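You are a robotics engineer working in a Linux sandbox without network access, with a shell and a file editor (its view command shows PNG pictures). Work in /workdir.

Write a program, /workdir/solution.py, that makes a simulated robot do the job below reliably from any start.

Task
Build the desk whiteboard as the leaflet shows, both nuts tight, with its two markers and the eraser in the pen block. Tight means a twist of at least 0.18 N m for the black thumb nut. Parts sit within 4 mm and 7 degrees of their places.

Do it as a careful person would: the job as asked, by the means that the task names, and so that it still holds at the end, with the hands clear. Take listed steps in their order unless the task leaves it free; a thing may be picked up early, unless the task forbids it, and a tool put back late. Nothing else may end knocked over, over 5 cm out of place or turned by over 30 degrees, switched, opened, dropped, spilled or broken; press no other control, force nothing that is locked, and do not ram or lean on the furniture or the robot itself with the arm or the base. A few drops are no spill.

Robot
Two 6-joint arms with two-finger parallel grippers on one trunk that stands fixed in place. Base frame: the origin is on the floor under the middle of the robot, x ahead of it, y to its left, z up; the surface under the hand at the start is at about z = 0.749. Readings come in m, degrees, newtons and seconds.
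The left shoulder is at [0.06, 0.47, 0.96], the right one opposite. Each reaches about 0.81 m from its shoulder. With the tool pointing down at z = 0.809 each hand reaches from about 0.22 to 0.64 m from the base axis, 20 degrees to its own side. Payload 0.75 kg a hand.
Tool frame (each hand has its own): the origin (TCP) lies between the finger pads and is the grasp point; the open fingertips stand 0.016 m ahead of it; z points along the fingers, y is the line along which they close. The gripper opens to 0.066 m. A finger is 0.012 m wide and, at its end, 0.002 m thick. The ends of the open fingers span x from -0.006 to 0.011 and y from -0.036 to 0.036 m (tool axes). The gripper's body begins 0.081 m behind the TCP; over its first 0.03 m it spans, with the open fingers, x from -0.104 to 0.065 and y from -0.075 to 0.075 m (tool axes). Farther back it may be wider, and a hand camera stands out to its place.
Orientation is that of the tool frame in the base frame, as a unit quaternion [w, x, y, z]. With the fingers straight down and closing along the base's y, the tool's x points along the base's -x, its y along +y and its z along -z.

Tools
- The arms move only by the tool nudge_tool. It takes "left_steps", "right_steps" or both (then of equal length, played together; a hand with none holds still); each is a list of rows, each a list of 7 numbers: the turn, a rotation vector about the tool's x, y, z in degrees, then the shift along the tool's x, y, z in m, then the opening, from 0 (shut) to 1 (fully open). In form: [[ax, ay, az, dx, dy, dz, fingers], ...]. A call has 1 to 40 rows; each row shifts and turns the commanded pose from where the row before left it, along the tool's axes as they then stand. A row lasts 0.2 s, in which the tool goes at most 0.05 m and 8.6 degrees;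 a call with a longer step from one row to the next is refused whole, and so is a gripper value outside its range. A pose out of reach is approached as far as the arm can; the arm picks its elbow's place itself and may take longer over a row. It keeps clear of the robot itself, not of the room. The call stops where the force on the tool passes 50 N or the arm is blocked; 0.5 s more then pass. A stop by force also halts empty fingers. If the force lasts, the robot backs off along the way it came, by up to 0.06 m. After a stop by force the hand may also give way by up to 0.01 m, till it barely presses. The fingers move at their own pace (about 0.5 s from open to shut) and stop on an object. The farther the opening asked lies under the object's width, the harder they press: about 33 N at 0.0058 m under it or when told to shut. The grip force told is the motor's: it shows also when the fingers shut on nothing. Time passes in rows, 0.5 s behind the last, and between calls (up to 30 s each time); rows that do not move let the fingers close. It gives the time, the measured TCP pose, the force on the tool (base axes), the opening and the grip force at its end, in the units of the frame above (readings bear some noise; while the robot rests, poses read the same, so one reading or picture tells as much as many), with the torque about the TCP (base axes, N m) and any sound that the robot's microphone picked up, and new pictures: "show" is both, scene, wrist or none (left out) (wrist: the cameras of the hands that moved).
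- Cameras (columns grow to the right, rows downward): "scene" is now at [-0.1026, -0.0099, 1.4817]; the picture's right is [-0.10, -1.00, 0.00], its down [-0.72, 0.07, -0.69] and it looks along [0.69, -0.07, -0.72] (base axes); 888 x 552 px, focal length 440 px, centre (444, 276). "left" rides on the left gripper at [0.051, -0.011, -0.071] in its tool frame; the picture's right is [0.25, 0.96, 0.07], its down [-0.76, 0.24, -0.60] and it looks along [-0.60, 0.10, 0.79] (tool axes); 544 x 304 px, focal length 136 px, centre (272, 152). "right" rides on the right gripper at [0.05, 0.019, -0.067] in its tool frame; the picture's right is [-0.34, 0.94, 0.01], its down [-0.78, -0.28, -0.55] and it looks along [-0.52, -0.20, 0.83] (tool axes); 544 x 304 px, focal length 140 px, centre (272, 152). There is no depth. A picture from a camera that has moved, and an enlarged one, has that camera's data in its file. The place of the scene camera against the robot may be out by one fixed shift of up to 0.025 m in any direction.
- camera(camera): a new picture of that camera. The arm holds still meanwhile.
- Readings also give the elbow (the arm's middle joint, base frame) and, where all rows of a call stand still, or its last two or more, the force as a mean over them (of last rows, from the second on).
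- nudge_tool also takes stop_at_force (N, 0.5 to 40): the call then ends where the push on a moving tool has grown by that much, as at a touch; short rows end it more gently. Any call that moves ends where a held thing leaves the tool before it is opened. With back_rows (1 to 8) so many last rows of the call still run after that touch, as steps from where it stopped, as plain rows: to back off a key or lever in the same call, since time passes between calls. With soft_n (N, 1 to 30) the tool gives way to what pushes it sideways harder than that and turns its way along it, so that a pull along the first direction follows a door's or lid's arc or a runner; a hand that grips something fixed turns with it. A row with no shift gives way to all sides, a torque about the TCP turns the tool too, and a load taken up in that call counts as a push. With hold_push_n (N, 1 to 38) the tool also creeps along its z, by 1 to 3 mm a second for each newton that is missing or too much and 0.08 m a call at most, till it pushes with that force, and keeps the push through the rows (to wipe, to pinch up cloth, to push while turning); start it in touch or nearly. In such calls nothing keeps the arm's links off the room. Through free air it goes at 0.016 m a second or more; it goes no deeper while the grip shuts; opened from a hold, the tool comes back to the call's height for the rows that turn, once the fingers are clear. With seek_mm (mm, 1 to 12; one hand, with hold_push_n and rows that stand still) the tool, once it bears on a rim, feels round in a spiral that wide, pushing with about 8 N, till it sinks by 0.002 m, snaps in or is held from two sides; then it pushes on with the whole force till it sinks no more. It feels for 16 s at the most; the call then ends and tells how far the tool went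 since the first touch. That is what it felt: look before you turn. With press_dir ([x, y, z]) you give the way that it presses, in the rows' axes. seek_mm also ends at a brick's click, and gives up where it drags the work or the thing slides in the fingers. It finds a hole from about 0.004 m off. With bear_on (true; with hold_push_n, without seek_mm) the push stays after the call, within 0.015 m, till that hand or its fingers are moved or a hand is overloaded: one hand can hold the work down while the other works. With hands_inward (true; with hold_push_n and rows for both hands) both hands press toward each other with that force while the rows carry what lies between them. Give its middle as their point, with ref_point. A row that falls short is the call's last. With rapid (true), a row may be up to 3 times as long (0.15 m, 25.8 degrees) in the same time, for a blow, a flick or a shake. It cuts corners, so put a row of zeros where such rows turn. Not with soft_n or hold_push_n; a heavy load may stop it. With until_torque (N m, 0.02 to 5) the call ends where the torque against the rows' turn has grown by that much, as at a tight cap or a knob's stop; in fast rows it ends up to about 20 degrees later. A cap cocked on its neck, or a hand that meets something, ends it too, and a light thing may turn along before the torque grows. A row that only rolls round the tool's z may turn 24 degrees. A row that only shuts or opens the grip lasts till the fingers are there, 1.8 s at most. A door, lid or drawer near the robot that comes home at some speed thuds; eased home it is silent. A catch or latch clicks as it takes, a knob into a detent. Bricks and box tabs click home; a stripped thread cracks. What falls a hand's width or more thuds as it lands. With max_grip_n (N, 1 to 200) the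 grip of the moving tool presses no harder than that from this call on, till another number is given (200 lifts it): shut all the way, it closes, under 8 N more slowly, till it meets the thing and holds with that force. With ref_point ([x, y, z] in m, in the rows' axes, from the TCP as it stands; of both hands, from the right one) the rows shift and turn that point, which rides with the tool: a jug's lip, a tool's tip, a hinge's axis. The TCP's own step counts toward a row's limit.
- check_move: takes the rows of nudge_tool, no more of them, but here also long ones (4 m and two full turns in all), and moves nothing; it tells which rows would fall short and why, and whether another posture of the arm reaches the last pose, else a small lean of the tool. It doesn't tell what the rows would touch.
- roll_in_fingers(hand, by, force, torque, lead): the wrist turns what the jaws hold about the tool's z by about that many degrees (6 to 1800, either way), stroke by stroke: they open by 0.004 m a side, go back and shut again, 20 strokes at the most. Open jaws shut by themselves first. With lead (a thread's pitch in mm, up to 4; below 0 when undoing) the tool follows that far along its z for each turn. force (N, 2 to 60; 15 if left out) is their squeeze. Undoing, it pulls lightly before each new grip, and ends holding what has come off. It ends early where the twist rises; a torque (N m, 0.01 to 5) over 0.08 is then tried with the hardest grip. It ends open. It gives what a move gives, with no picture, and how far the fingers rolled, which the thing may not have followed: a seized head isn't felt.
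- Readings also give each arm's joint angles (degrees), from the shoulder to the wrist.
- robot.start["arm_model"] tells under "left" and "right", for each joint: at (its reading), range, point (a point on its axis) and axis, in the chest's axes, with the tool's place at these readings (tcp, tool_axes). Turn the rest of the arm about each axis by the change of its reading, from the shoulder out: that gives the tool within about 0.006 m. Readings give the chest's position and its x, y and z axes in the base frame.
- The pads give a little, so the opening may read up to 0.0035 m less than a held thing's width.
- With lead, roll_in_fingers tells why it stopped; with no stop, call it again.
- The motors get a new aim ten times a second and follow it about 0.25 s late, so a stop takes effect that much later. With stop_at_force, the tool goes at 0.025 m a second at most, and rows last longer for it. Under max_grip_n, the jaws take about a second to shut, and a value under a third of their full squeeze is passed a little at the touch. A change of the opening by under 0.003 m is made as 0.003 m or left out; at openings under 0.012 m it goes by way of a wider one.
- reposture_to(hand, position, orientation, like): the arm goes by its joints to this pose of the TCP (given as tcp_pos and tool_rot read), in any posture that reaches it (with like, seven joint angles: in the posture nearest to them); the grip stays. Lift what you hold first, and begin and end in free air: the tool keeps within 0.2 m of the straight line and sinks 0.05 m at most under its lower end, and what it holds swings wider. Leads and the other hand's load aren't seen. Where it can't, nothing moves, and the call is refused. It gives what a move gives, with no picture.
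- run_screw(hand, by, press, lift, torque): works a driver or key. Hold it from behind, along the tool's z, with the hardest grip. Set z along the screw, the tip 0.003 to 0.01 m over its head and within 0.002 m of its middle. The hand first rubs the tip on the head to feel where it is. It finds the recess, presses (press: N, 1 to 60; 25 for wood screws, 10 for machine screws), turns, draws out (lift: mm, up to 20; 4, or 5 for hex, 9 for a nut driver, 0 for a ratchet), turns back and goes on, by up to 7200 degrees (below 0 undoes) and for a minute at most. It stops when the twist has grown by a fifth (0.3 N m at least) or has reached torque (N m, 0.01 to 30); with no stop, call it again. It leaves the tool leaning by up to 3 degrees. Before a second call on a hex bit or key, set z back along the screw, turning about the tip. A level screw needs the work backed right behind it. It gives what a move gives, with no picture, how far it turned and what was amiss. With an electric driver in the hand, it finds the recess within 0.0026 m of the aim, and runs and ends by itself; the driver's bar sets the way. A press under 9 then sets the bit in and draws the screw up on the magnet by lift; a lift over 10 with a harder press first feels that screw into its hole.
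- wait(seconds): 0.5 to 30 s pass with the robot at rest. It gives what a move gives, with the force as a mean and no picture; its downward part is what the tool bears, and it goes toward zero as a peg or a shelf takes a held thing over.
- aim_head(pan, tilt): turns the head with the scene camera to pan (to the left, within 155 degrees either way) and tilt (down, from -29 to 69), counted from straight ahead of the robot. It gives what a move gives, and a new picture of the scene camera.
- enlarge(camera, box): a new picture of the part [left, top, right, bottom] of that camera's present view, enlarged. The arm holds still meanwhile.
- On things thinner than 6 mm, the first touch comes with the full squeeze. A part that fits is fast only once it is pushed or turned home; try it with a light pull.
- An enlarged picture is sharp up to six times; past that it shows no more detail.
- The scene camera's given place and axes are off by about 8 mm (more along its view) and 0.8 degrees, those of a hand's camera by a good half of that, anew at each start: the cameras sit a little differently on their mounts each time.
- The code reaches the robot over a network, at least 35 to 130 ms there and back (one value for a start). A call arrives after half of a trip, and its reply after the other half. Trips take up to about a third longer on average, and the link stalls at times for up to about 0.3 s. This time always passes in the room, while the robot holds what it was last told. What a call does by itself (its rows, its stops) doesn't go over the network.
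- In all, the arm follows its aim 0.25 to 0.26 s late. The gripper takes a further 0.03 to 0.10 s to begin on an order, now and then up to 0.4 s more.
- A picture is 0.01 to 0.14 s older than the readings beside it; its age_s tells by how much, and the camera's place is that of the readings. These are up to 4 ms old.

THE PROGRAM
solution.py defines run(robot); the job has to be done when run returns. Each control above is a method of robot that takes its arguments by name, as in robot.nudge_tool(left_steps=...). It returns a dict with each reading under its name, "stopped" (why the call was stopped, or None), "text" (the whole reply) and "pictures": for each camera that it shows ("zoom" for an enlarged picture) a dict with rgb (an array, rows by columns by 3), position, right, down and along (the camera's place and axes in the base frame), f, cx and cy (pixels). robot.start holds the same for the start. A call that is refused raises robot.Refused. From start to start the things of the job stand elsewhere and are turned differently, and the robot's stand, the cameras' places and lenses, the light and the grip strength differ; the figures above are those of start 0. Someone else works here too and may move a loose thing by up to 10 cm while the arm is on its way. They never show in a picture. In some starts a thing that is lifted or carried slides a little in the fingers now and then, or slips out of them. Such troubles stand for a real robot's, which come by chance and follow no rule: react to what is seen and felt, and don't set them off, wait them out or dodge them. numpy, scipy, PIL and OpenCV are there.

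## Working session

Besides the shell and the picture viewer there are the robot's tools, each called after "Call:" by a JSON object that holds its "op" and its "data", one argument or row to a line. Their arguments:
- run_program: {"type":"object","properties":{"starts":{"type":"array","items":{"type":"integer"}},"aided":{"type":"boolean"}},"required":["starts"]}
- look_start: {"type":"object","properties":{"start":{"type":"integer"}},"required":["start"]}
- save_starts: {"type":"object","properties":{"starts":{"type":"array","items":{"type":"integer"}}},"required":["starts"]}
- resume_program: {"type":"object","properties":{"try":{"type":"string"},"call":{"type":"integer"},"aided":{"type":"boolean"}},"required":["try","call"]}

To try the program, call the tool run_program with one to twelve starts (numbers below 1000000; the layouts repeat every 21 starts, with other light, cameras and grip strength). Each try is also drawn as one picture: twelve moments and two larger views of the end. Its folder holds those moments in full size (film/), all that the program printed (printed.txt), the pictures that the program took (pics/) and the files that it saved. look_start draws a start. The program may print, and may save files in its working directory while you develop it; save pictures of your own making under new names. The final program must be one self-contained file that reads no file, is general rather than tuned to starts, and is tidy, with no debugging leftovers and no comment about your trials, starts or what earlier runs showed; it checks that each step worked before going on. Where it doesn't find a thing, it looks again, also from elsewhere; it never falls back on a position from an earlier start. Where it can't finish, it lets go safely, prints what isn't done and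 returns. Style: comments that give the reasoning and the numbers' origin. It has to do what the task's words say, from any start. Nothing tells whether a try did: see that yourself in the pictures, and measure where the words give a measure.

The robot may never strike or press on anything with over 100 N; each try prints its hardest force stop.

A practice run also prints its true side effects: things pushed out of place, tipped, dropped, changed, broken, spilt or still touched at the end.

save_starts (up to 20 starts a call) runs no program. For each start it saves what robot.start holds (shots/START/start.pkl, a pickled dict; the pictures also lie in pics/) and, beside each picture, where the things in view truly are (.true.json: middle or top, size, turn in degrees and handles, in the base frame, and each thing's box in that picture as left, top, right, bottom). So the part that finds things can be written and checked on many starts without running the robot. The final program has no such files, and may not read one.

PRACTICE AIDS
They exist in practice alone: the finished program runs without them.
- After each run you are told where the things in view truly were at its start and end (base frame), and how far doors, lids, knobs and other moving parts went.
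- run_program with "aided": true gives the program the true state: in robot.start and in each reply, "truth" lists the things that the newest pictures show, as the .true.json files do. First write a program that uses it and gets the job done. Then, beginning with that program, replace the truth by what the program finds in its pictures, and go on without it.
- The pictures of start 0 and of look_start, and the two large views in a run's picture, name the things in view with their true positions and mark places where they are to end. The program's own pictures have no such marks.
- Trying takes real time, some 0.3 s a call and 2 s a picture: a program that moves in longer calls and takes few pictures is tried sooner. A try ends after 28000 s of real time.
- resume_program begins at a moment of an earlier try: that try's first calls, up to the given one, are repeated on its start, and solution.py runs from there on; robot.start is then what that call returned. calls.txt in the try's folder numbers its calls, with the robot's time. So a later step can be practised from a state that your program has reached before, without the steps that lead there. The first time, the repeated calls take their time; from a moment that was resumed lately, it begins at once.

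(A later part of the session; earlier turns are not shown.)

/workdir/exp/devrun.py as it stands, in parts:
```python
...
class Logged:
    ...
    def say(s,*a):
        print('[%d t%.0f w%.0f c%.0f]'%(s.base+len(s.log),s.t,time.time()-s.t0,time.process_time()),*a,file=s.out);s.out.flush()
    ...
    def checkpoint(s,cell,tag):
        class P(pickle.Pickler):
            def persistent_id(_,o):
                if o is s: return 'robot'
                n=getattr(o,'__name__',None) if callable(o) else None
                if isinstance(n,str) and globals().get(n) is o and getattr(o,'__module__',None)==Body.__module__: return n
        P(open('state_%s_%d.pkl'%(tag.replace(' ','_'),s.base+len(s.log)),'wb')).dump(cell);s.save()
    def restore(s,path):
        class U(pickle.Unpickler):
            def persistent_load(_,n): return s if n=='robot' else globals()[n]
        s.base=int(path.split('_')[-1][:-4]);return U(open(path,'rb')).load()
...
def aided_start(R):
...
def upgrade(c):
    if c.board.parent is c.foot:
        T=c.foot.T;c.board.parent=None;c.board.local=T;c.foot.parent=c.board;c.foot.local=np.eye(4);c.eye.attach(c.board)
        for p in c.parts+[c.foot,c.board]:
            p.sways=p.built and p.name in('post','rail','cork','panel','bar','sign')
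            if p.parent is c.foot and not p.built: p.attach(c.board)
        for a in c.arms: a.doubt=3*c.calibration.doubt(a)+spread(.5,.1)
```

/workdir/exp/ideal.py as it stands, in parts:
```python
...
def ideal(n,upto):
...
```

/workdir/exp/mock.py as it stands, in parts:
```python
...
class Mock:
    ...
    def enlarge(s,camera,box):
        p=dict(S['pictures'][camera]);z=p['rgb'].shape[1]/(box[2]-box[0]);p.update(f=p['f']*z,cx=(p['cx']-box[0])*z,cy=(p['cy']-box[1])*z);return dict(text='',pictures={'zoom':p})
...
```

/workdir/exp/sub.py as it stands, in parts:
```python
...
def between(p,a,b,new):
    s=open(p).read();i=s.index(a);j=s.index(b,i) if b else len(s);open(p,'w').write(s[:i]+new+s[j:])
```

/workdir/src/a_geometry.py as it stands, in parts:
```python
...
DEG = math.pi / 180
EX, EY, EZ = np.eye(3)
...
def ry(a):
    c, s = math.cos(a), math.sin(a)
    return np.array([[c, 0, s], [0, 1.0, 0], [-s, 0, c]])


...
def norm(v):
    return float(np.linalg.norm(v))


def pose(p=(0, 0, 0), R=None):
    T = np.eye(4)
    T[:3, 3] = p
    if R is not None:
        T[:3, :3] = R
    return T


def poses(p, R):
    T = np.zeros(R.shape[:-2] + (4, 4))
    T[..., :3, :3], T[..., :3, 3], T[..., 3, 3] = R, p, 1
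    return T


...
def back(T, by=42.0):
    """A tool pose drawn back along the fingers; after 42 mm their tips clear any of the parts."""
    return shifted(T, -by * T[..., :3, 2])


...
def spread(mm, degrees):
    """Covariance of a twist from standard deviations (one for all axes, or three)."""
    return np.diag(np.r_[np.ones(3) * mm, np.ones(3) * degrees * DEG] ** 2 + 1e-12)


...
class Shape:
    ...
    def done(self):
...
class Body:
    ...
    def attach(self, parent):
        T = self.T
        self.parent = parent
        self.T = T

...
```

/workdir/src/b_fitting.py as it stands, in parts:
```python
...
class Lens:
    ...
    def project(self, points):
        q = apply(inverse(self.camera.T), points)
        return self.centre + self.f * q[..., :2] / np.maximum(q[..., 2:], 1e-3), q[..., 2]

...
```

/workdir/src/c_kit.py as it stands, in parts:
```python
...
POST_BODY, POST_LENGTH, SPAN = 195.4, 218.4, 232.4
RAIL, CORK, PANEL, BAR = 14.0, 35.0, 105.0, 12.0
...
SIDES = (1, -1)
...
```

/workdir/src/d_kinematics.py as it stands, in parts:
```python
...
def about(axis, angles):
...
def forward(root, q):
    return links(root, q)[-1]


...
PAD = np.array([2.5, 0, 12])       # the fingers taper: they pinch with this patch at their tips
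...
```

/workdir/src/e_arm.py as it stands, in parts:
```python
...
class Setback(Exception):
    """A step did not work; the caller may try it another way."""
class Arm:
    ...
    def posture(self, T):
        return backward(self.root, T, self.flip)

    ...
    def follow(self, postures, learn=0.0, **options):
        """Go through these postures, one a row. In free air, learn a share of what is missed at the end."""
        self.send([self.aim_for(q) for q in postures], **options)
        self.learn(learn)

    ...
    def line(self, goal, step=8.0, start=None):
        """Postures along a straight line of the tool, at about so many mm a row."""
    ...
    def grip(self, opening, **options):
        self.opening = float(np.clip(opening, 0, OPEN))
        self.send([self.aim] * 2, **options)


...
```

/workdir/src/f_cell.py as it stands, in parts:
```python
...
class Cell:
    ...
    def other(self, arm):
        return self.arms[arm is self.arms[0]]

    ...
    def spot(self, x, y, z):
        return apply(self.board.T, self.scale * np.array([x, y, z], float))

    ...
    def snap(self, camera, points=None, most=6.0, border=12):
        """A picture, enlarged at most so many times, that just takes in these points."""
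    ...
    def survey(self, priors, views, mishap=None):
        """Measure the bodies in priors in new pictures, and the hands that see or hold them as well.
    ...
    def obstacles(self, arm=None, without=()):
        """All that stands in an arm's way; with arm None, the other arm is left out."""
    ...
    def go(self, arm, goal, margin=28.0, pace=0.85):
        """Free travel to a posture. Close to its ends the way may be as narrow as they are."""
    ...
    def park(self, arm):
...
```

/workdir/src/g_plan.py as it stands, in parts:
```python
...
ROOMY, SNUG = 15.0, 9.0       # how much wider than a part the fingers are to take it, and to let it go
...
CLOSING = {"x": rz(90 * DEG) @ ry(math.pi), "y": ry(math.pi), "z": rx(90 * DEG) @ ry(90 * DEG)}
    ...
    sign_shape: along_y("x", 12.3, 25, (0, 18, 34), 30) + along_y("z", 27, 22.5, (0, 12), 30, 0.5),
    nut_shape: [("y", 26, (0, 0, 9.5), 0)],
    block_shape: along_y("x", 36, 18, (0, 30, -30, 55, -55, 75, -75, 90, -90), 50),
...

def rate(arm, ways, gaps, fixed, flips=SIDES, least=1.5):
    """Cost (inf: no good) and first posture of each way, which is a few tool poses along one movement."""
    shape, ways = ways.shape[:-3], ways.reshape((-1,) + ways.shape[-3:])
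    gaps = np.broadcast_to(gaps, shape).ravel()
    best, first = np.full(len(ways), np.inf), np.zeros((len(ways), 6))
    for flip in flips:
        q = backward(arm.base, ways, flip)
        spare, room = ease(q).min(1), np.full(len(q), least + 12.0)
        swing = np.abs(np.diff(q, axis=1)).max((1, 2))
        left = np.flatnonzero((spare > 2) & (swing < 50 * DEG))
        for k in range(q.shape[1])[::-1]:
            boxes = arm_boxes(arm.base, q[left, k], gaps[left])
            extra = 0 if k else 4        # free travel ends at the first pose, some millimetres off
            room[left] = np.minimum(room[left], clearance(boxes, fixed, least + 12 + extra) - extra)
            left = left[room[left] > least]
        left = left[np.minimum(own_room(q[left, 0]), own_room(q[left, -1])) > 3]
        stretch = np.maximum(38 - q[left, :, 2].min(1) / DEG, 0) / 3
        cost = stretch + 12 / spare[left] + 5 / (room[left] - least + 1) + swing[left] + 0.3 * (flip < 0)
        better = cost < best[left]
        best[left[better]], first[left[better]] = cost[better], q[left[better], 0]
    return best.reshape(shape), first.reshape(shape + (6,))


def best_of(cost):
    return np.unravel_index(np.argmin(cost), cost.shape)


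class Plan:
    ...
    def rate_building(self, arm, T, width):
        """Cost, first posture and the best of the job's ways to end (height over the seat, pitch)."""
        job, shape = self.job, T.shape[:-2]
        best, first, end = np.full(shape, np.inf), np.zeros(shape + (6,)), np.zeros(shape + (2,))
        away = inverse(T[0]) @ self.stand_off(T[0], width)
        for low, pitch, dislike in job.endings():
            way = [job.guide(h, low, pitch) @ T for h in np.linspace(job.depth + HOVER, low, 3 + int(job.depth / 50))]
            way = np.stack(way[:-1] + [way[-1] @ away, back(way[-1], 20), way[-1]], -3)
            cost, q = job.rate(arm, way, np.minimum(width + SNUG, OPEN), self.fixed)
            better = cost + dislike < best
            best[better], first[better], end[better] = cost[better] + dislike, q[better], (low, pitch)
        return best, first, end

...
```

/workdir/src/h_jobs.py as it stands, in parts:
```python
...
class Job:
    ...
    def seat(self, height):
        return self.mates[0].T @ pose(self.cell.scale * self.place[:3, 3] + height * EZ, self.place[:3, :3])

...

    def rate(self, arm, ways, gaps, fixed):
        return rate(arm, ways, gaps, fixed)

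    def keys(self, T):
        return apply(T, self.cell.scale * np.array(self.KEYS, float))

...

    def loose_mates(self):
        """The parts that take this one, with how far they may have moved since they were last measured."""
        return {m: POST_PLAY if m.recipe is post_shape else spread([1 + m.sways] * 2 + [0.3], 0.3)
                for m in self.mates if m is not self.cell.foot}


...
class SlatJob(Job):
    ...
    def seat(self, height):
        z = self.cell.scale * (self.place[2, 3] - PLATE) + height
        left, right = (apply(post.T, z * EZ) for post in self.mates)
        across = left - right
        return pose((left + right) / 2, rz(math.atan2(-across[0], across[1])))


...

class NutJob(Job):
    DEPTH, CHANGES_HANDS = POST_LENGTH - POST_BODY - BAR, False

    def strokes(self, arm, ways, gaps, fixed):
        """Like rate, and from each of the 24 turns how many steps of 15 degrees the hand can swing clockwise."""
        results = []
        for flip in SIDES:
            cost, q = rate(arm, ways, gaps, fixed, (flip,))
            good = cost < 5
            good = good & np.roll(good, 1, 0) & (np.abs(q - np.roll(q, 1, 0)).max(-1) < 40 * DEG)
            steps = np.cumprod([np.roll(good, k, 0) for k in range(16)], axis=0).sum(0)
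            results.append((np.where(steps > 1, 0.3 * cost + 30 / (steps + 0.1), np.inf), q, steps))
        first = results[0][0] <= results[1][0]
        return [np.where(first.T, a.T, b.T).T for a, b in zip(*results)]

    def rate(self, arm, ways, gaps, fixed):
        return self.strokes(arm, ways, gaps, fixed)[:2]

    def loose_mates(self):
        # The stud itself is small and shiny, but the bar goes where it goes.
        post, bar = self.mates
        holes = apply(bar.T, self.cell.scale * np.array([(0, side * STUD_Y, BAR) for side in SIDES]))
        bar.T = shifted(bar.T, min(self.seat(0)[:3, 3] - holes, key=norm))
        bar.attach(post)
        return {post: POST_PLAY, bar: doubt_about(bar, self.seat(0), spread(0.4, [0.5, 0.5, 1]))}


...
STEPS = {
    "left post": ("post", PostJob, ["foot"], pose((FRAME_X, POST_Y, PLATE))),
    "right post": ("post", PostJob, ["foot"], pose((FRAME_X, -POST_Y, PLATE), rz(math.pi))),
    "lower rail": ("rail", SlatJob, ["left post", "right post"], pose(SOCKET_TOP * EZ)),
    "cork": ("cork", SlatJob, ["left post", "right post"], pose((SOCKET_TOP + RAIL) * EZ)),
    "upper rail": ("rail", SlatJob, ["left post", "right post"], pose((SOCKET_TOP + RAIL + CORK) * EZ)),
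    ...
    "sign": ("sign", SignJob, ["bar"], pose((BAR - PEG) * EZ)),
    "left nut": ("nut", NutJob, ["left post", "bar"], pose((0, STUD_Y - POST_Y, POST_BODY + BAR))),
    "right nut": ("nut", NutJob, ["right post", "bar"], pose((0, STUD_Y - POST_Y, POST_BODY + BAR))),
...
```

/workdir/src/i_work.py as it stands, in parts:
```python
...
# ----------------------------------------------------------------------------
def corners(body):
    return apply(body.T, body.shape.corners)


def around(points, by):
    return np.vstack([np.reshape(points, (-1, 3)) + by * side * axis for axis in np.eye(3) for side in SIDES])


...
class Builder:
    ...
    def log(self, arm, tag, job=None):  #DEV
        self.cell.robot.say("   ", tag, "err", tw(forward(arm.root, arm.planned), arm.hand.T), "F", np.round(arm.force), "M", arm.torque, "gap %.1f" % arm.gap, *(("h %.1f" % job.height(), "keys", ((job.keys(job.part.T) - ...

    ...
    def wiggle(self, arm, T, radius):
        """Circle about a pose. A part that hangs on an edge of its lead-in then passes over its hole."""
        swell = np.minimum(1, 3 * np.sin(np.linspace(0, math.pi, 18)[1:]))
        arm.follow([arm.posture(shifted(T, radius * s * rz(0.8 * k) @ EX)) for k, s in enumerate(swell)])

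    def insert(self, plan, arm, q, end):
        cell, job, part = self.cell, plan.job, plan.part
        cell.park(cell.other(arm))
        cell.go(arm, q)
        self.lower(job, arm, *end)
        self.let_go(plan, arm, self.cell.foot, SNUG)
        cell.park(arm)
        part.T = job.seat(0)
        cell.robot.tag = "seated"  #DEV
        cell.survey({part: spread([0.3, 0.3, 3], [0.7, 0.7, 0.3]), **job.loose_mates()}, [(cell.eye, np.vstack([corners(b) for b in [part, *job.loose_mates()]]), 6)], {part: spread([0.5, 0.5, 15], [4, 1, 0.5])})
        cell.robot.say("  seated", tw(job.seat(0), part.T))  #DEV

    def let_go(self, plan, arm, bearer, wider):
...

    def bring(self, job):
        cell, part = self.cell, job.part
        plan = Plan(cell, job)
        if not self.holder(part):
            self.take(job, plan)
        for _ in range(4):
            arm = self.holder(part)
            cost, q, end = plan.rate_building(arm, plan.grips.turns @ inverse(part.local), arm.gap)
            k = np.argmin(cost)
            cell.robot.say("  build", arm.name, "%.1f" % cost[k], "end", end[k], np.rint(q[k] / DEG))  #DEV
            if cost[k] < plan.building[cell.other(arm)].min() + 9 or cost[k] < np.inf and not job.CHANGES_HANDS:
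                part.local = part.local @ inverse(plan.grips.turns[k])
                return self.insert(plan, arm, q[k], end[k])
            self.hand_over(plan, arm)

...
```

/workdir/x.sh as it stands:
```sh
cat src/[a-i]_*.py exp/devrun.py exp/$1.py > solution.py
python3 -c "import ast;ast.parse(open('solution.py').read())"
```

```bash
cd /workdir
python3 - <<'E'
import sys;sys.path.insert(0,'exp');from sub import *
between('src/h_jobs.py','class NutJob','    def loose_mates(self):\n        # The stud','''class NutJob(Job):
    """A nut slides half way down its stud; there the thread begins."""

    THREAD = 5.0
    DEPTH, PRESS, CHANGES_HANDS = POST_LENGTH - POST_BODY - BAR - THREAD, 3.0, False

''')
between('src/h_jobs.py','    def rate(self, arm','    def keys','')
sub('src/h_jobs.py','min(self.seat(0)[:3, 3] - holes','min(self.seat(-self.THREAD)[:3, 3] - holes')
sub('src/h_jobs.py','POST_BODY + BAR))','POST_BODY + BAR + NutJob.THREAD))')
sub('src/g_plan.py','job.rate(arm','rate(arm')
sub('src/g_plan.py','[("y", 26, (0, 0, 9.5), 0)]','[("y", 26, (0, 0, 10.5), 0)]')
sub('src/g_plan.py','def best_of(cost):','''def best_swing(cell, nut, width):
    """The arm and the tool poses (nut's frame, one a row) of the longest clockwise stroke, and its stand-off."""
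    fixed, options = cell.obstacles(without=[nut]), []
    turns = poses(np.zeros(3), about(2, -np.arange(0, 360, 8) * DEG))
    for arm, lean, flip in itertools.product(cell.arms, range(-60, 61, 15), SIDES):
        T = turns @ pose(cell.scale * 11.5 * EZ, CLOSING["y"] @ ry(lean * DEG)) @ pose(-PAD)
        cost, q = rate(arm, nut.T @ np.stack([back(T), T], 1), width, fixed, (flip,))
        good = (cost < 7) & (np.abs(q - np.roll(q, -1, 0)).max(1) < 20 * DEG)
        rows = np.cumprod([np.roll(good, -k) for k in range(38)], axis=0).sum(0)
        k = rows.argmax()
        # The twist is felt by the wrist's roll, so the more upright the hand, the better.
        if rows[k] > 3:
            options.append((50 / rows[k] + (lean / 42) ** 4, arm, np.roll(T, -k, 0)[:rows[k]], q[k]))
    if not options:
        raise Setback("no hand can turn the nut")
    return min(options, key=lambda option: option[0])[1:]


def best_of(cost):''')
E
cat > /tmp/t.py <<'E'
exec(open('/workdir/exp/ideal.py').read())
for n in [0,1,2,3,4,5,6,7,8,9,10,11,12,34,14,15,16,17,18,19]:
    o=[]
    for st in ('left nut','right nut'):
        cell,job=ideal(n,st);job.part.T=job.seat(-5);a,T,q=best_swing(cell,job.part,40);o.append((a.name,8*len(T)-8,int(round(math.degrees(math.acos(min(1,-T[0][2,2]))))),np.rint(q/DEG).astype(int)))
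    print(n,*o[0],*o[1])
E
cat exp/ideal.py; OMP_NUM_THREADS=1 python3 /tmp/t.py
```

```text
exec(open('/workdir/exp/dev.py').read())
LAY=[0,1,2,3,4,5,6,7,8,9,10,11,12,34,14,15,16,17,18,19]
class Quiet:
    def say(s,*a): pass
def ideal(n,upto):
    S=pickle.load(open('/workdir/shots/%d/start.pkl'%n,'rb'));TR=truth(*pickle.load(open(RUNS[n]+'/log.pkl','rb')))
    for t in TR: t['tilt']=0
    R=Quiet();R.start=S;c=Cell(R);cheat(c,TR);done={'foot':c.foot}
    for name,(kind,Kind,mates,place) in STEPS.items():
        P=[p for p in c.parts if p.name==kind and not p.built]
        if not P: P=[Part(kind,globals()[kind.split()[-1]+'_shape'],c.scale,c.foot)];P[0].local=pose((-60,-380,0));P[0].found=True;c.parts+=P
        job=Kind(c,P[0],[done[m] for m in mates],place)
        if name==upto: return c,job
        P[0].T=job.seat(0);P[0].built=True;done[name]=P[0]
0 left 96 30 [-57  41  36  26  88 -61] right 264 0 [  31   34   42    0  103 -139]
1 left 88 45 [-49  46  40  41  75 -67] right 80 30 [ 23  45  33  23  83 -50]
2 left 96 30 [-50  42  37  25  85 -57] right 128 30 [ 21  40  41  30  93 -77]
3 left 128 30 [-46  38  41  29  92 -73] right 104 30 [ 28  46  27  28  95 -65]
4 left 296 0 [ -30   26   59    0   95 -172] right 96 45 [ 32  46  38  41  78 -69]
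5 left 104 45 [-50  42  43  43  80 -73] right 104 30 [ 23  41  38  27  88 -63]
6 left 144 15 [-33  41  34  15 102 -75] right 72 45 [ 30  46  37  36  69 -56]
7 left 80 30 [-40  41  40  24  81 -52] right 80 45 [ 22  47  37  39  73 -62]
8 right 104 30 [ 34  41  36  27  88 -61] right 296 0 [  24   15   73    0   92 -150]
9 left 96 30 [-53  46  29  27  92 -61] right 144 30 [ 19  40  39  30  98 -81]
10 left 104 30 [-47  40  40  27  87 -64] right 120 30 [ 26  41  39  29  92 -73]
11 left 96 30 [-48  40  39  26  85 -59] right 104 30 [ 22  39  41  27  87 -64]
12 left 112 30 [-56  39  41  28  89 -68] right 152 15 [ 27  41  33  15 105 -83]
34 left 104 45 [-54  42  41  42  80 -70] right 96 30 [ 20  45  27  27  93 -58]
14 left 80 45 [-52  44  41  38  70 -61] right 96 30 [ 18  42  38  26  86 -61]
15 left 128 30 [-42  41  40  29  93 -76] right 80 45 [ 27  43  43  38  69 -61]
16 left 272 0 [ -29   35   44    0  102 -139] right 80 45 [ 31  45  39  39  74 -63]
17 left 72 45 [-53  44  42  38  68 -59] right 136 30 [ 15  47  29  30  99 -78]
18 left 128 30 [-51  43  35  30  96 -77] right 120 30 [ 24  40  40  29  90 -71]Traceback (most recent call last):
  File "/tmp/t.py", line 5, in <module>
    cell,job=ideal(n,st);job.part.T=job.seat(-5);a,T,q=best_swing(cell,job.part,40);o.append((a.name,8*len(T)-8,int(round(math.degrees(math.acos(min(1,-T[0][2,2]))))),np.rint(q/DEG).astype(int)))
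                                                       ~~~~~~~~~~^^^^^^^^^^^^^^^^^^
  File "/workdir/src/g_plan.py", line 92, in best_swing
    raise Setback("no hand can turn the nut")
Setback: no hand can turn the nut
```

```bash
cd /workdir && sed -i 's/c.scale,c.foot)\]/c.scale,c.board)]/' exp/ideal.py && cat > /tmp/t.py <<'E'
exec(open('/workdir/exp/ideal.py').read())
for st in ('left nut','right nut'):
    cell,job=ideal(19,st);job.part.T=job.seat(-5);print(job.part.T[:3,3],[(p.name,p.built,np.rint(p.T[:3,3])) for p in cell.parts if p.name in('nut','post','bar')],len(cell.parts))
    try: a,T,q=best_swing(cell,job.part,40);print(a.name,len(T)*8,q/DEG)
    except Setback as e: print(e)
E
OMP_NUM_THREADS=1 python3 /tmp/t.py | cut -c1-400
```

```text
[610.72   3.33 979.89] [('post', True, array([610.,   0., 777.])), ('post', True, array([ 586., -234.,  777.])), ('bar', True, array([ 598., -117.,  968.])), ('nut', False, array([611.,   3., 980.])), ('nut', False, array([ 640., -407.,  750.]))] 14
no hand can turn the nut
[ 585.52 -236.5   979.89] [('post', True, array([610.,   0., 777.])), ('post', True, array([ 586., -234.,  777.])), ('bar', True, array([ 598., -117.,  968.])), ('nut', True, array([611.,   3., 985.])), ('nut', False, array([ 586., -236.,  980.]))] 14
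right 128 [ 11.92  38.44  41.16  28.75  91.23 -71.09]
```

```bash
cd /workdir && python3 - <<'E'
import sys;sys.path.insert(0,'exp');from sub import *
sub('src/g_plan.py','range(-60, 61, 15), SIDES):\n        T = turns @ pose(cell.scale * 11.5 * EZ,','range(-70, 71, 10), SIDES):\n        # Leaning fingers take hold higher up, or their lower corners would sweep the bar.\n        T = turns @ pose((10.5 + abs(lean) / 22) * EZ,')
sub('src/i_work.py','    def bring(self, job):','''    def tighten(self, job):
        """Turn a nut down, stroke by stroke.

        The grip is a slip clutch: weak while the nut runs, then harder by steps till the twist is enough."""
        cell, nut = self.cell, job.part
        width = 26 * cell.scale
        nut.T = job.seat(-job.THREAD)
        arm, stroke, q = best_swing(cell, nut, width + ROOMY)
        cell.robot.say("  swing", arm.name, 8 * len(stroke) - 8, "lean %.0f" % (math.acos(min(1, -stroke[0][2, 2])) / DEG), np.rint(q / DEG))  #DEV
        nut.T = job.seat(0)
        cell.park(cell.other(arm))
        arm.opening = width + ROOMY
        cell.go(arm, q)
        cell.robot.tag = "nut"  #DEV
        cell.survey({nut: spread([0.3, 0.3, 2], 0.5), **job.loose_mates()},
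                    [(arm.camera, None)] + [(camera, around(nut.middle, 35)) for camera in (arm.camera, cell.eye)])
        height, squeeze = job.height(), 9.0
        cell.robot.say("  nut at %.1f" % height)  #DEV
        arm.follow(arm.line(job.seat(height) @ stroke[0]), 0.4)
        for _ in range(6 + 8 * 45 // (len(stroke) - 1)):
            postures = list(arm.posture(job.seat(height) @ stroke))
            arm.opening = 0.0
            arm.follow([arm.planned] + postures[1:], max_grip_n=squeeze)
            # Only the roll joint has little enough friction (0.03 N m) to tell the twist.
            axis = forward(arm.nominal, arm.read)[:3, 2]
            twist, gap = (-arm.torque @ axis - 0.03) / -axis[2], arm.gap
            self.log(arm, "stroke %d sq %.0f twist %.2f" % (_, squeeze, twist))  #DEV
            if squeeze > 9 or _ % 6 == 0: cell.snap(cell.eye); cell.robot.say("   TRUE", [[t[a] for a in ("centre", "yaw")] for t in cell.robot.truth if t["name"][-3:] in ("nut", "oot") and (t["name"][-1:] != "t" or "foot" in t["name"] or norm(np.array(t["centre"]) * 1e3 - nut.middle) < 30)])  #DEV
            arm.opening = width + ROOMY
            if abs(gap - width) > 3 or twist > TIGHT:
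                break
            arm.follow([arm.planned] + postures[-2::-1], 0.2)
            # The thread's pitch is 1 mm.
            height = max(height - (len(stroke) - 1) / 45, -job.THREAD)
            if twist > 0.07:
                squeeze = min(squeeze * min(1.15 * TIGHT / twist, 1.7), 40)
        arm.grip(arm.opening)
        arm.follow(arm.line(back(forward(arm.root, arm.planned))))
        nut.T = job.seat(height)
        if twist <= TIGHT:
            raise Setback("the nut does not come tight")

    def bring(self, job):''')
sub('src/i_work.py','def corners(body):','TIGHT = 0.28        # N m: the 0.18 that the task asks for, and the reading\'s error on top\n\n\ndef corners(body):')
sub('src/i_work.py','self.let_go(plan, arm, self.cell.foot, SNUG)','self.let_go(plan, arm, job.mates[0] if len(job.mates) == 1 or isinstance(job, NutJob) else cell.foot, SNUG)')
E
OMP_NUM_THREADS=1 python3 /tmp/t.py | grep -v post
cat > exp/e11.py <<'E'
def main(R):
    global best_swing
    b=R.restore(glob.glob('/workdir/runs/016_start8/state_red*')[0]);c=b.cell;upgrade(c);b.done['sign'].attach(b.done['bar'])
    kind,Kind,mates,place=STEPS['left nut'];part=min((p for p in c.parts if p.name==kind),key=lambda p:p.T[0,3])
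    job=Kind(c,part,[b.done[m] for m in mates],place);b.bring(job);part.sways=part.built=True;R.checkpoint((b,job),'on')
    b.tighten(job)
E
sh x.sh e11
```

```text
left 40 [-46.68  41.21  46.66  25.57  47.81 -34.27]
right 128 [ 11.92  38.48  40.97  28.75  91.36 -71.02]
```

Call:
{"op": "resume_program", "data": {
  "try": "016_start8",
  "call": 515,
  "aided": true
}}

```text
start 8: the program ran to its end; ended at 1109 s after 115 calls; force stops 0; side effects: none; picture: runs/022_start8/film.png
truly, at the start (base frame, m): grooved post middle [0.511, 0.18, 0.866], turned 174.0 degrees; grooved post middle [0.432, 0.188, 0.866], turned 174.0 degrees; cross rail middle [0.406, 0.13, 0.774], turned 163.0 degrees; cork strip middle [0.351, -0.426, 0.774], turned 174.0 degrees; cross rail middle [0.408, 0.083, 0.774], turned -9.0 degrees; white panel middle [0.344, -0.491, 0.809], turned 174.0 degrees; top bar middle [0.409, 0.022, 0.773], turned 179.0 degrees; yellow sign middle [0.33, -0.097, 0.775], turned -86.0 degrees; pen block middle [0.281, -0.123, 0.771], turned 84.0 degrees; slim blue marker middle [0.352, 0.196, 0.817], turned -72.0 degrees; slim red marker middle [0.288, 0.202, 0.817], turned 151.0 degrees; green eraser middle [0.292, -0.374, 0.773], turned -43.0 degrees; black thumb nut middle [0.514, -0.28, 0.764], turned 138.0 degrees; black thumb nut middle [0.318, -0.222, 0.764], turned -16.0 degrees; memo board foot middle [0.437, -0.164, 0.778], turned -96.0 degrees; framing board middle [0.377, -0.158, 0.766], turned -96.0 degrees
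truly, at the end (base frame, m): grooved post middle [0.46, -0.286, 0.882], turned -96.0 degrees; grooved post middle [0.484, -0.048, 0.882], turned 82.0 degrees; cross rail middle [0.472, -0.167, 0.806], turned -96.0 degrees; cork strip middle [0.472, -0.167, 0.83], turned -96.0 degrees; cross rail middle [0.472, -0.168, 0.854], turned -95.0 degrees; white panel middle [0.472, -0.167, 0.914], turned 84.0 degrees; top bar middle [0.473, -0.167, 0.973], turned -95.0 degrees; yellow sign middle [0.472, -0.167, 0.987], turned -95.0 degrees; pen block middle [0.402, -0.16, 0.787], turned -96.0 degrees; slim blue marker middle [0.408, -0.104, 0.833], turned 7.0 degrees; slim red marker middle [0.404, -0.144, 0.833], turned 67.0 degrees; green eraser middle [0.398, -0.199, 0.805], turned 85.0 degrees; black thumb nut middle [0.484, -0.045, 0.986], turned 56.0 degrees; memo board foot middle [0.437, -0.164, 0.778], turned -96.0 degrees; whiteboard leaflet middle [0.689, -0.087, 0.88], turned -98.0 degrees; framing board middle [0.378, -0.158, 0.766], turned -96.0 degrees
truly, parts that move: plus key slides from 0 (shut) to 2 (open) mm: -0 at the start, -0 to -0 on the way, -0 at the end; equals key slides from 0 (shut) to 2 (open) mm: -0 at the start, -0 to -0 on the way, -0 at the end; zero key slides from 0 (shut) to 2 (open) mm: -0 at the start, -0 to -0 on the way, -0 at the end
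```

```bash
cd /workdir && cut -d' ' -f1,5- runs/022_start8/out.txt | tr -s ' ' | sed -n '/entry/,$p;/CRASH/p' | sed 's/keys.*//' | cut -c1-150
```

```text
[543 entry err [ 0.21 -0.88 -1.04 0.06 0.02 -0.06] F [16. 16. 3.] M [-0.15 0.28 -0.02] gap 24.9 h 7.9 
[544 to 0 err [-0.36 -0.41 4.05 0.41 -0.36 0.03] F [14. 14. 6.] M [-0.17 0.25 -0.05] gap 24.9 h 4.1 
[545 wiggle err [ 0.22 -0.65 4.25 0.4 -0.16 0.28] F [-8. -9. -2.] M [ 0.16 -0.06 0.01] gap 24.9 h 4.3 
[546 wiggle err [-0. 1.75 4.4 0.28 -0.23 -0.05] F [7. 6. 5.] M [-0.1 0.23 0. ] gap 24.9 h 4.4 
[547 wiggle err [-0.4 0.64 0.36 0.04 0.12 0.04] F [3. 2. 0.] M [0.13 0.01 0.04] gap 24.9 h 0.3 
[548 pressed err [ 0.65 0.6 1.27 0.07 -0.2 0.14] F [5. 6. 4.] M [-0.16 0.17 -0.02] gap 24.9 h -1.7 
[549 open err [ 0.49 0.6 1.04 0.1 -0.09 0.21] F [3. 3. 1.] M [-0.08 0. -0.03] gap 33.9
[553 usual 0.69 47 rare 0.69 47 merit 93.3 93.4 [-0.06 -0.03 0.05 0.04 0.01 -0. ]
[553 fit survey seated sup 0.70 852 nut 0.69 47 post 0.89 57 bar 0.90 192
[553 seated [-0.04 -0.08 -0.03 0.07 0.03 -0. ]
[553 swing right 96 lean 30 [ 34. 41. 37. 26. 88. -61.]
[558 fit survey nut sup 0.75 482 nut 0.63 116 post 0.90 35 bar 0.89 144 trim[-0.79 0.2 -0.01 -0.08 -0.08 0. ]
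[558 nut at 0.4
[560 stroke 0 sq 9 twist -0.05 err [-0.5 0.61 1.04 0.08 -0.07 0.09] F [-12. -15. 1.] M [ 0.27 -0.01 0.14] gap 24.9
[561 TRUE [[[0.484, -0.044, 0.992], -10.0], [[0.437, -0.164, 0.778], -96.0]]
[563 stroke 1 sq 9 twist -0.05 err [-0.43 -0.02 0.18 0.32 0.05 -0.1 ] F [-11. -15. 0.] M [ 0.25 -0.06 0.13] gap 25.2
[565 stroke 2 sq 9 twist -0.09 err [ 0.32 0.95 -1.92 -0.19 0.16 0.18] F [-12. -16. -7.] M [ 0.28 -0.05 0.11] gap 25.5
[567 stroke 3 sq 9 twist -0.13 err [-1.68 0.39 -0.1 0.01 -0.06 -0.02] F [-11. -15. -0.] M [ 0.34 -0.09 0.1 ] gap 24.9
[569 stroke 4 sq 9 twist -0.15 err [ 0.12 -0.45 0.06 0.22 0.13 0.22] F [-11. -16. -0.] M [ 0.36 -0.06 0.09] gap 24.9
[571 stroke 5 sq 9 twist -0.06 err [ 0.11 0.08 0.06 0.14 -0.22 0.18] F [-11. -16. 0.] M [ 0.25 -0.03 0.12] gap 25.2
[573 stroke 6 sq 9 twist -0.13 err [-1.51 -0.3 -0.66 0.18 -0.06 0.18] F [-11. -15. -5.] M [ 0.34 -0.1 0.1 ] gap 25.5
[574 TRUE [[[0.482, -0.045, 0.991], -177.0], [[0.437, -0.164, 0.778], -96.0]]
[576 stroke 7 sq 9 twist -0.08 err [-0.87 -0.6 0.43 0.28 0.14 0.11] F [-11. -15. -4.] M [ 0.25 -0.11 0.1 ] gap 25.2
[578 stroke 8 sq 9 twist -0.07 err [-1.55 0.17 1.06 0.11 0.15 0.07] F [-11. -15. -1.] M [ 0.29 -0.06 0.13] gap 24.9
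[580 stroke 9 sq 9 twist -0.06 err [-0.52 -0.64 0.73 0.26 -0.25 0.08] F [-11. -15. 1.] M [ 0.25 -0.03 0.12] gap 24.9
[582 stroke 10 sq 9 twist -0.06 err [ 0.29 0.29 1.46 0.1 -0.14 0.27] F [-11. -15. 0.] M [ 0.24 -0.01 0.12] gap 25.2
[584 stroke 11 sq 9 twist -0.09 err [ 0.03 -0.06 -0.16 -0.27 0.13 0.43] F [-11. -17. -2.] M [ 0.24 -0.05 0.08] gap 25.5
[586 stroke 12 sq 9 twist -0.11 err [ 0.28 -0.02 1.21 0.11 0.29 0.1 ] F [-11. -16. -0.] M [ 0.35 -0.06 0.13] gap 24.9
[587 TRUE [[[0.483, -0.044, 0.989], -10.0], [[0.437, -0.164, 0.778], -96.0]]
[589 stroke 13 sq 9 twist -0.09 err [0.23 0.21 0.98 0.27 0.03 0.52] F [-12. -15. 0.] M [ 0.25 -0.08 0.09] gap 25.5
[591 stroke 14 sq 9 twist -0.05 err [-0.7 -0.06 0.81 0.17 -0.09 0.24] F [-12. -16. 1.] M [0.25 0. 0.13] gap 25.5
[593 stroke 15 sq 9 twist -0.07 err [-0.51 -0.35 0.79 0.05 -0.13 0.26] F [-12. -15. 0.] M [ 0.27 -0.12 0.12] gap 25.2
[595 stroke 16 sq 9 twist -0.04 err [ 1.11 -0.26 0.47 0.16 -0.01 0.21] F [-11. -16. 0.] M [ 0.22 -0.04 0.12] gap 24.9
[597 stroke 17 sq 9 twist -0.05 err [ 0.35 0.45 0.26 -0.16 -0.1 0.16] F [-12. -16. -6.] M [ 0.26 -0.25 0.13] gap 24.9
[599 stroke 18 sq 9 twist -0.13 err [-0.46 -0.19 0.34 0.15 -0.17 0.31] F [-11. -15. -0.] M [ 0.28 -0.09 0.07] gap 25.2
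[600 TRUE [[[0.483, -0.045, 0.988], 158.0], [[0.437, -0.164, 0.778], -96.0]]
[602 stroke 19 sq 9 twist -0.06 err [ 0.57 0.2 0.7 0.11 -0.3 0.58] F [-10. -16. -1.] M [ 0.25 -0.01 0.12] gap 25.5
[604 stroke 20 sq 9 twist -0.07 err [ 0.37 -0.16 0.46 0.06 -0.07 0.64] F [-11. -15. -0.] M [ 0.25 -0.03 0.11] gap 25.2
[606 stroke 21 sq 9 twist -0.05 err [-0.8 0.38 -0.2 0.19 -0.18 0.35] F [-10. -16. -1.] M [0.28 0.01 0.15] gap 24.9
[608 stroke 22 sq 9 twist -0.10 err [ 0.07 -0.54 -0.03 0.19 0.01 0.3 ] F [-11. -15. 0.] M [ 0.35 -0.07 0.14] gap 25.2
[610 stroke 23 sq 9 twist -0.02 err [ 0.44 -0.64 0.7 -0.06 -0.36 0.71] F [-10. -15. -0.] M [ 0.23 -0.02 0.15] gap 25.2
[612 stroke 24 sq 9 twist 0.01 err [ 0.13 -0.02 0.07 -0.3 -0.14 1. ] F [-10. -15. 0.] M [ 0.27 -0.08 0.2 ] gap 25.5
[613 TRUE [[[0.481, -0.045, 0.987], 98.0], [[0.437, -0.164, 0.778], -96.0]]
[615 stroke 25 sq 9 twist 0.04 err [ 0.46 -0.1 0.2 -0.14 -0.44 0.86] F [-10. -17. -1.] M [ 0.23 -0.02 0.21] gap 25.5
[617 stroke 26 sq 9 twist 0.01 err [ 0.11 -0.34 -0.8 -0.2 -0.1 1.03] F [-11. -16. 1.] M [ 0.29 -0.04 0.21] gap 25.5
[619 stroke 27 sq 9 twist 0.10 err [-0.45 -0.25 -0.99 -0.14 -0.07 1.29] F [-10. -16. -0.] M [ 0.28 -0.03 0.3 ] gap 25.5
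[621 stroke 28 sq 15 twist 0.22 err [ 0.39 -0.2 -0.09 -0.49 -0.4 1.14] F [-10. -15. 0.] M [ 0.27 -0.06 0.41] gap 25.2
[622 TRUE [[[0.482, -0.045, 0.986], 87.0], [[0.437, -0.164, 0.778], -96.0]]
[624 stroke 29 sq 23 twist 0.25 err [-0.62 0.07 0.71 -0.71 -0.21 1.51] F [-11. -16. -4.] M [ 0.46 -0.06 0.55] gap 24.6
[625 TRUE [[[0.484, -0.044, 0.986], 79.0], [[0.437, -0.164, 0.778], -96.0]]
[627 stroke 30 sq 30 twist 0.48 err [ 1.81 0.95 1.2 -1.27 -0.36 2.9 ] F [-10. -16. -2.] M [0.39 0.05 0.75] gap 24.6
[628 TRUE [[[0.48, -0.044, 0.987], 55.0], [[0.437, -0.164, 0.778], -96.0]]
```

```bash
cd /workdir
python3 - <<'E'
import sys;sys.path.insert(0,'exp');from sub import *
between('src/i_work.py','        height, squeeze = job.height(), 9.0','    def bring','''        height, squeeze, idle, firm = job.height(), 17.0, None, 0
        cell.robot.say("  nut at %.1f" % height)  #DEV
        arm.follow(arm.line(job.seat(height) @ stroke[0]), 0.4)
        turn = (len(stroke) - 1) * 8 / 360
        for turns in np.arange(0, 7.5 + 7 * turn, turn):
            postures = list(arm.posture(job.seat(max(height - PITCH * turns, -job.THREAD)) @ stroke))
            if turns:
                arm.follow([arm.planned] + postures[-2::-1], 0.2)
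                arm.opening = 0.0
            arm.follow([arm.planned] + postures[1:], max_grip_n=squeeze)
            arm.opening = width + ROOMY
            if not turns:
                idle = arm.torque[2]       # the first stroke is made with open fingers: it shows the joints' friction
                continue
            twist = arm.torque[2] - idle
            if turns < 2.5 * turn or twist > 0.07: self.log(arm, "turns %.1f sq %.0f twist %.2f" % (turns, squeeze, twist))  #DEV
            firm = firm + 1 if twist > TIGHT else 0
            if firm == 2 or abs(arm.gap - width) > 3:
                break
            if not firm and (twist > 0.12 or turns > 7):
                squeeze = min(1.25 * squeeze, 40)
        arm.grip(arm.opening)
        arm.follow(arm.line(back(forward(arm.root, arm.planned))))
        nut.T = job.seat(max(height - PITCH * turns, -job.THREAD))
        if firm < 2:
            raise Setback("the nut does not come tight")

''')
sub('src/i_work.py','TIGHT = 0.28 ','PITCH = 1.0         # of the studs\' thread; a nut is down after some six turns\nTIGHT = 0.28 ')
sub('src/i_work.py','The grip is a slip clutch: weak while the nut runs, then harder by steps till the twist is enough.','The grip is a slip clutch, good for about 0.02 N m per newton; it is raised till the twist is enough.')
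sub('src/g_plan.py','''        # The twist is felt by the wrist's roll, so the more upright the hand, the better.
''','')
sub('src/g_plan.py','(lean / 42) ** 4','(lean / 55) ** 2');sub('src/g_plan.py','range(-70, 71, 10)','range(-90, 91, 15)');sub('src/g_plan.py','(10.5 + abs(lean) / 22)','(10.5 + 3.3 * math.sin(abs(lean) * DEG))')
E
cat > /tmp/t.py <<'E'
exec(open('/workdir/exp/ideal.py').read())
for n in [1,4,6,8,17,19]:
    o=[]
    for st in ('left nut','right nut'):
        cell,job=ideal(n,st);job.part.T=job.seat(-5);a,T,q=best_swing(cell,job.part,40);o.append((a.name,8*len(T)-8,int(round(math.degrees(math.acos(min(1,-T[0][2,2]))))),np.rint(q/DEG).astype(int)))
    print(n,*o[0],*o[1])
E
OMP_NUM_THREADS=1 python3 /tmp/t.py
cat > exp/e13.py <<'E'
def main(R):
    c=aided_start(R);R.tag='tiles'
    for y in (200,-200): c.snap(c.eye,c.spot(-40,y,30),3)
    R.tag='mosaic';m=c.eye.lens.project(c.spot(-40,0,30))[0];m=np.clip(np.rint(m),(296,138),(888-296,552-138))
    for i in range(-2,2):
        for j in range(3): x,y=m[0]+148*i,m[1]+92*j-138;R.enlarge(camera='scene',box=[x,y,x+148,y+92])
E
sh x.sh e13
```

```text
1 left 88 45 [-49  46  39  41  76 -67] right 104 45 [ 17  49  34  43  85 -73]
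4 left 296 0 [ -30   26   59    0   95 -172] right 96 45 [ 32  46  37  41  78 -68]
6 left 144 15 [-33  41  34  15 102 -75] right 72 45 [ 30  46  36  36  70 -55]
8 right 104 30 [ 34  41  36  27  89 -61] right 296 0 [  24   15   73    0   92 -150]
17 left 72 45 [-53  44  41  37  68 -59] right 136 30 [ 15  47  28  30 100 -78]
19 left 32 90 [ -37   36   89 -165   36  168] right 120 30 [ 12  38  41  29  91 -71]
```

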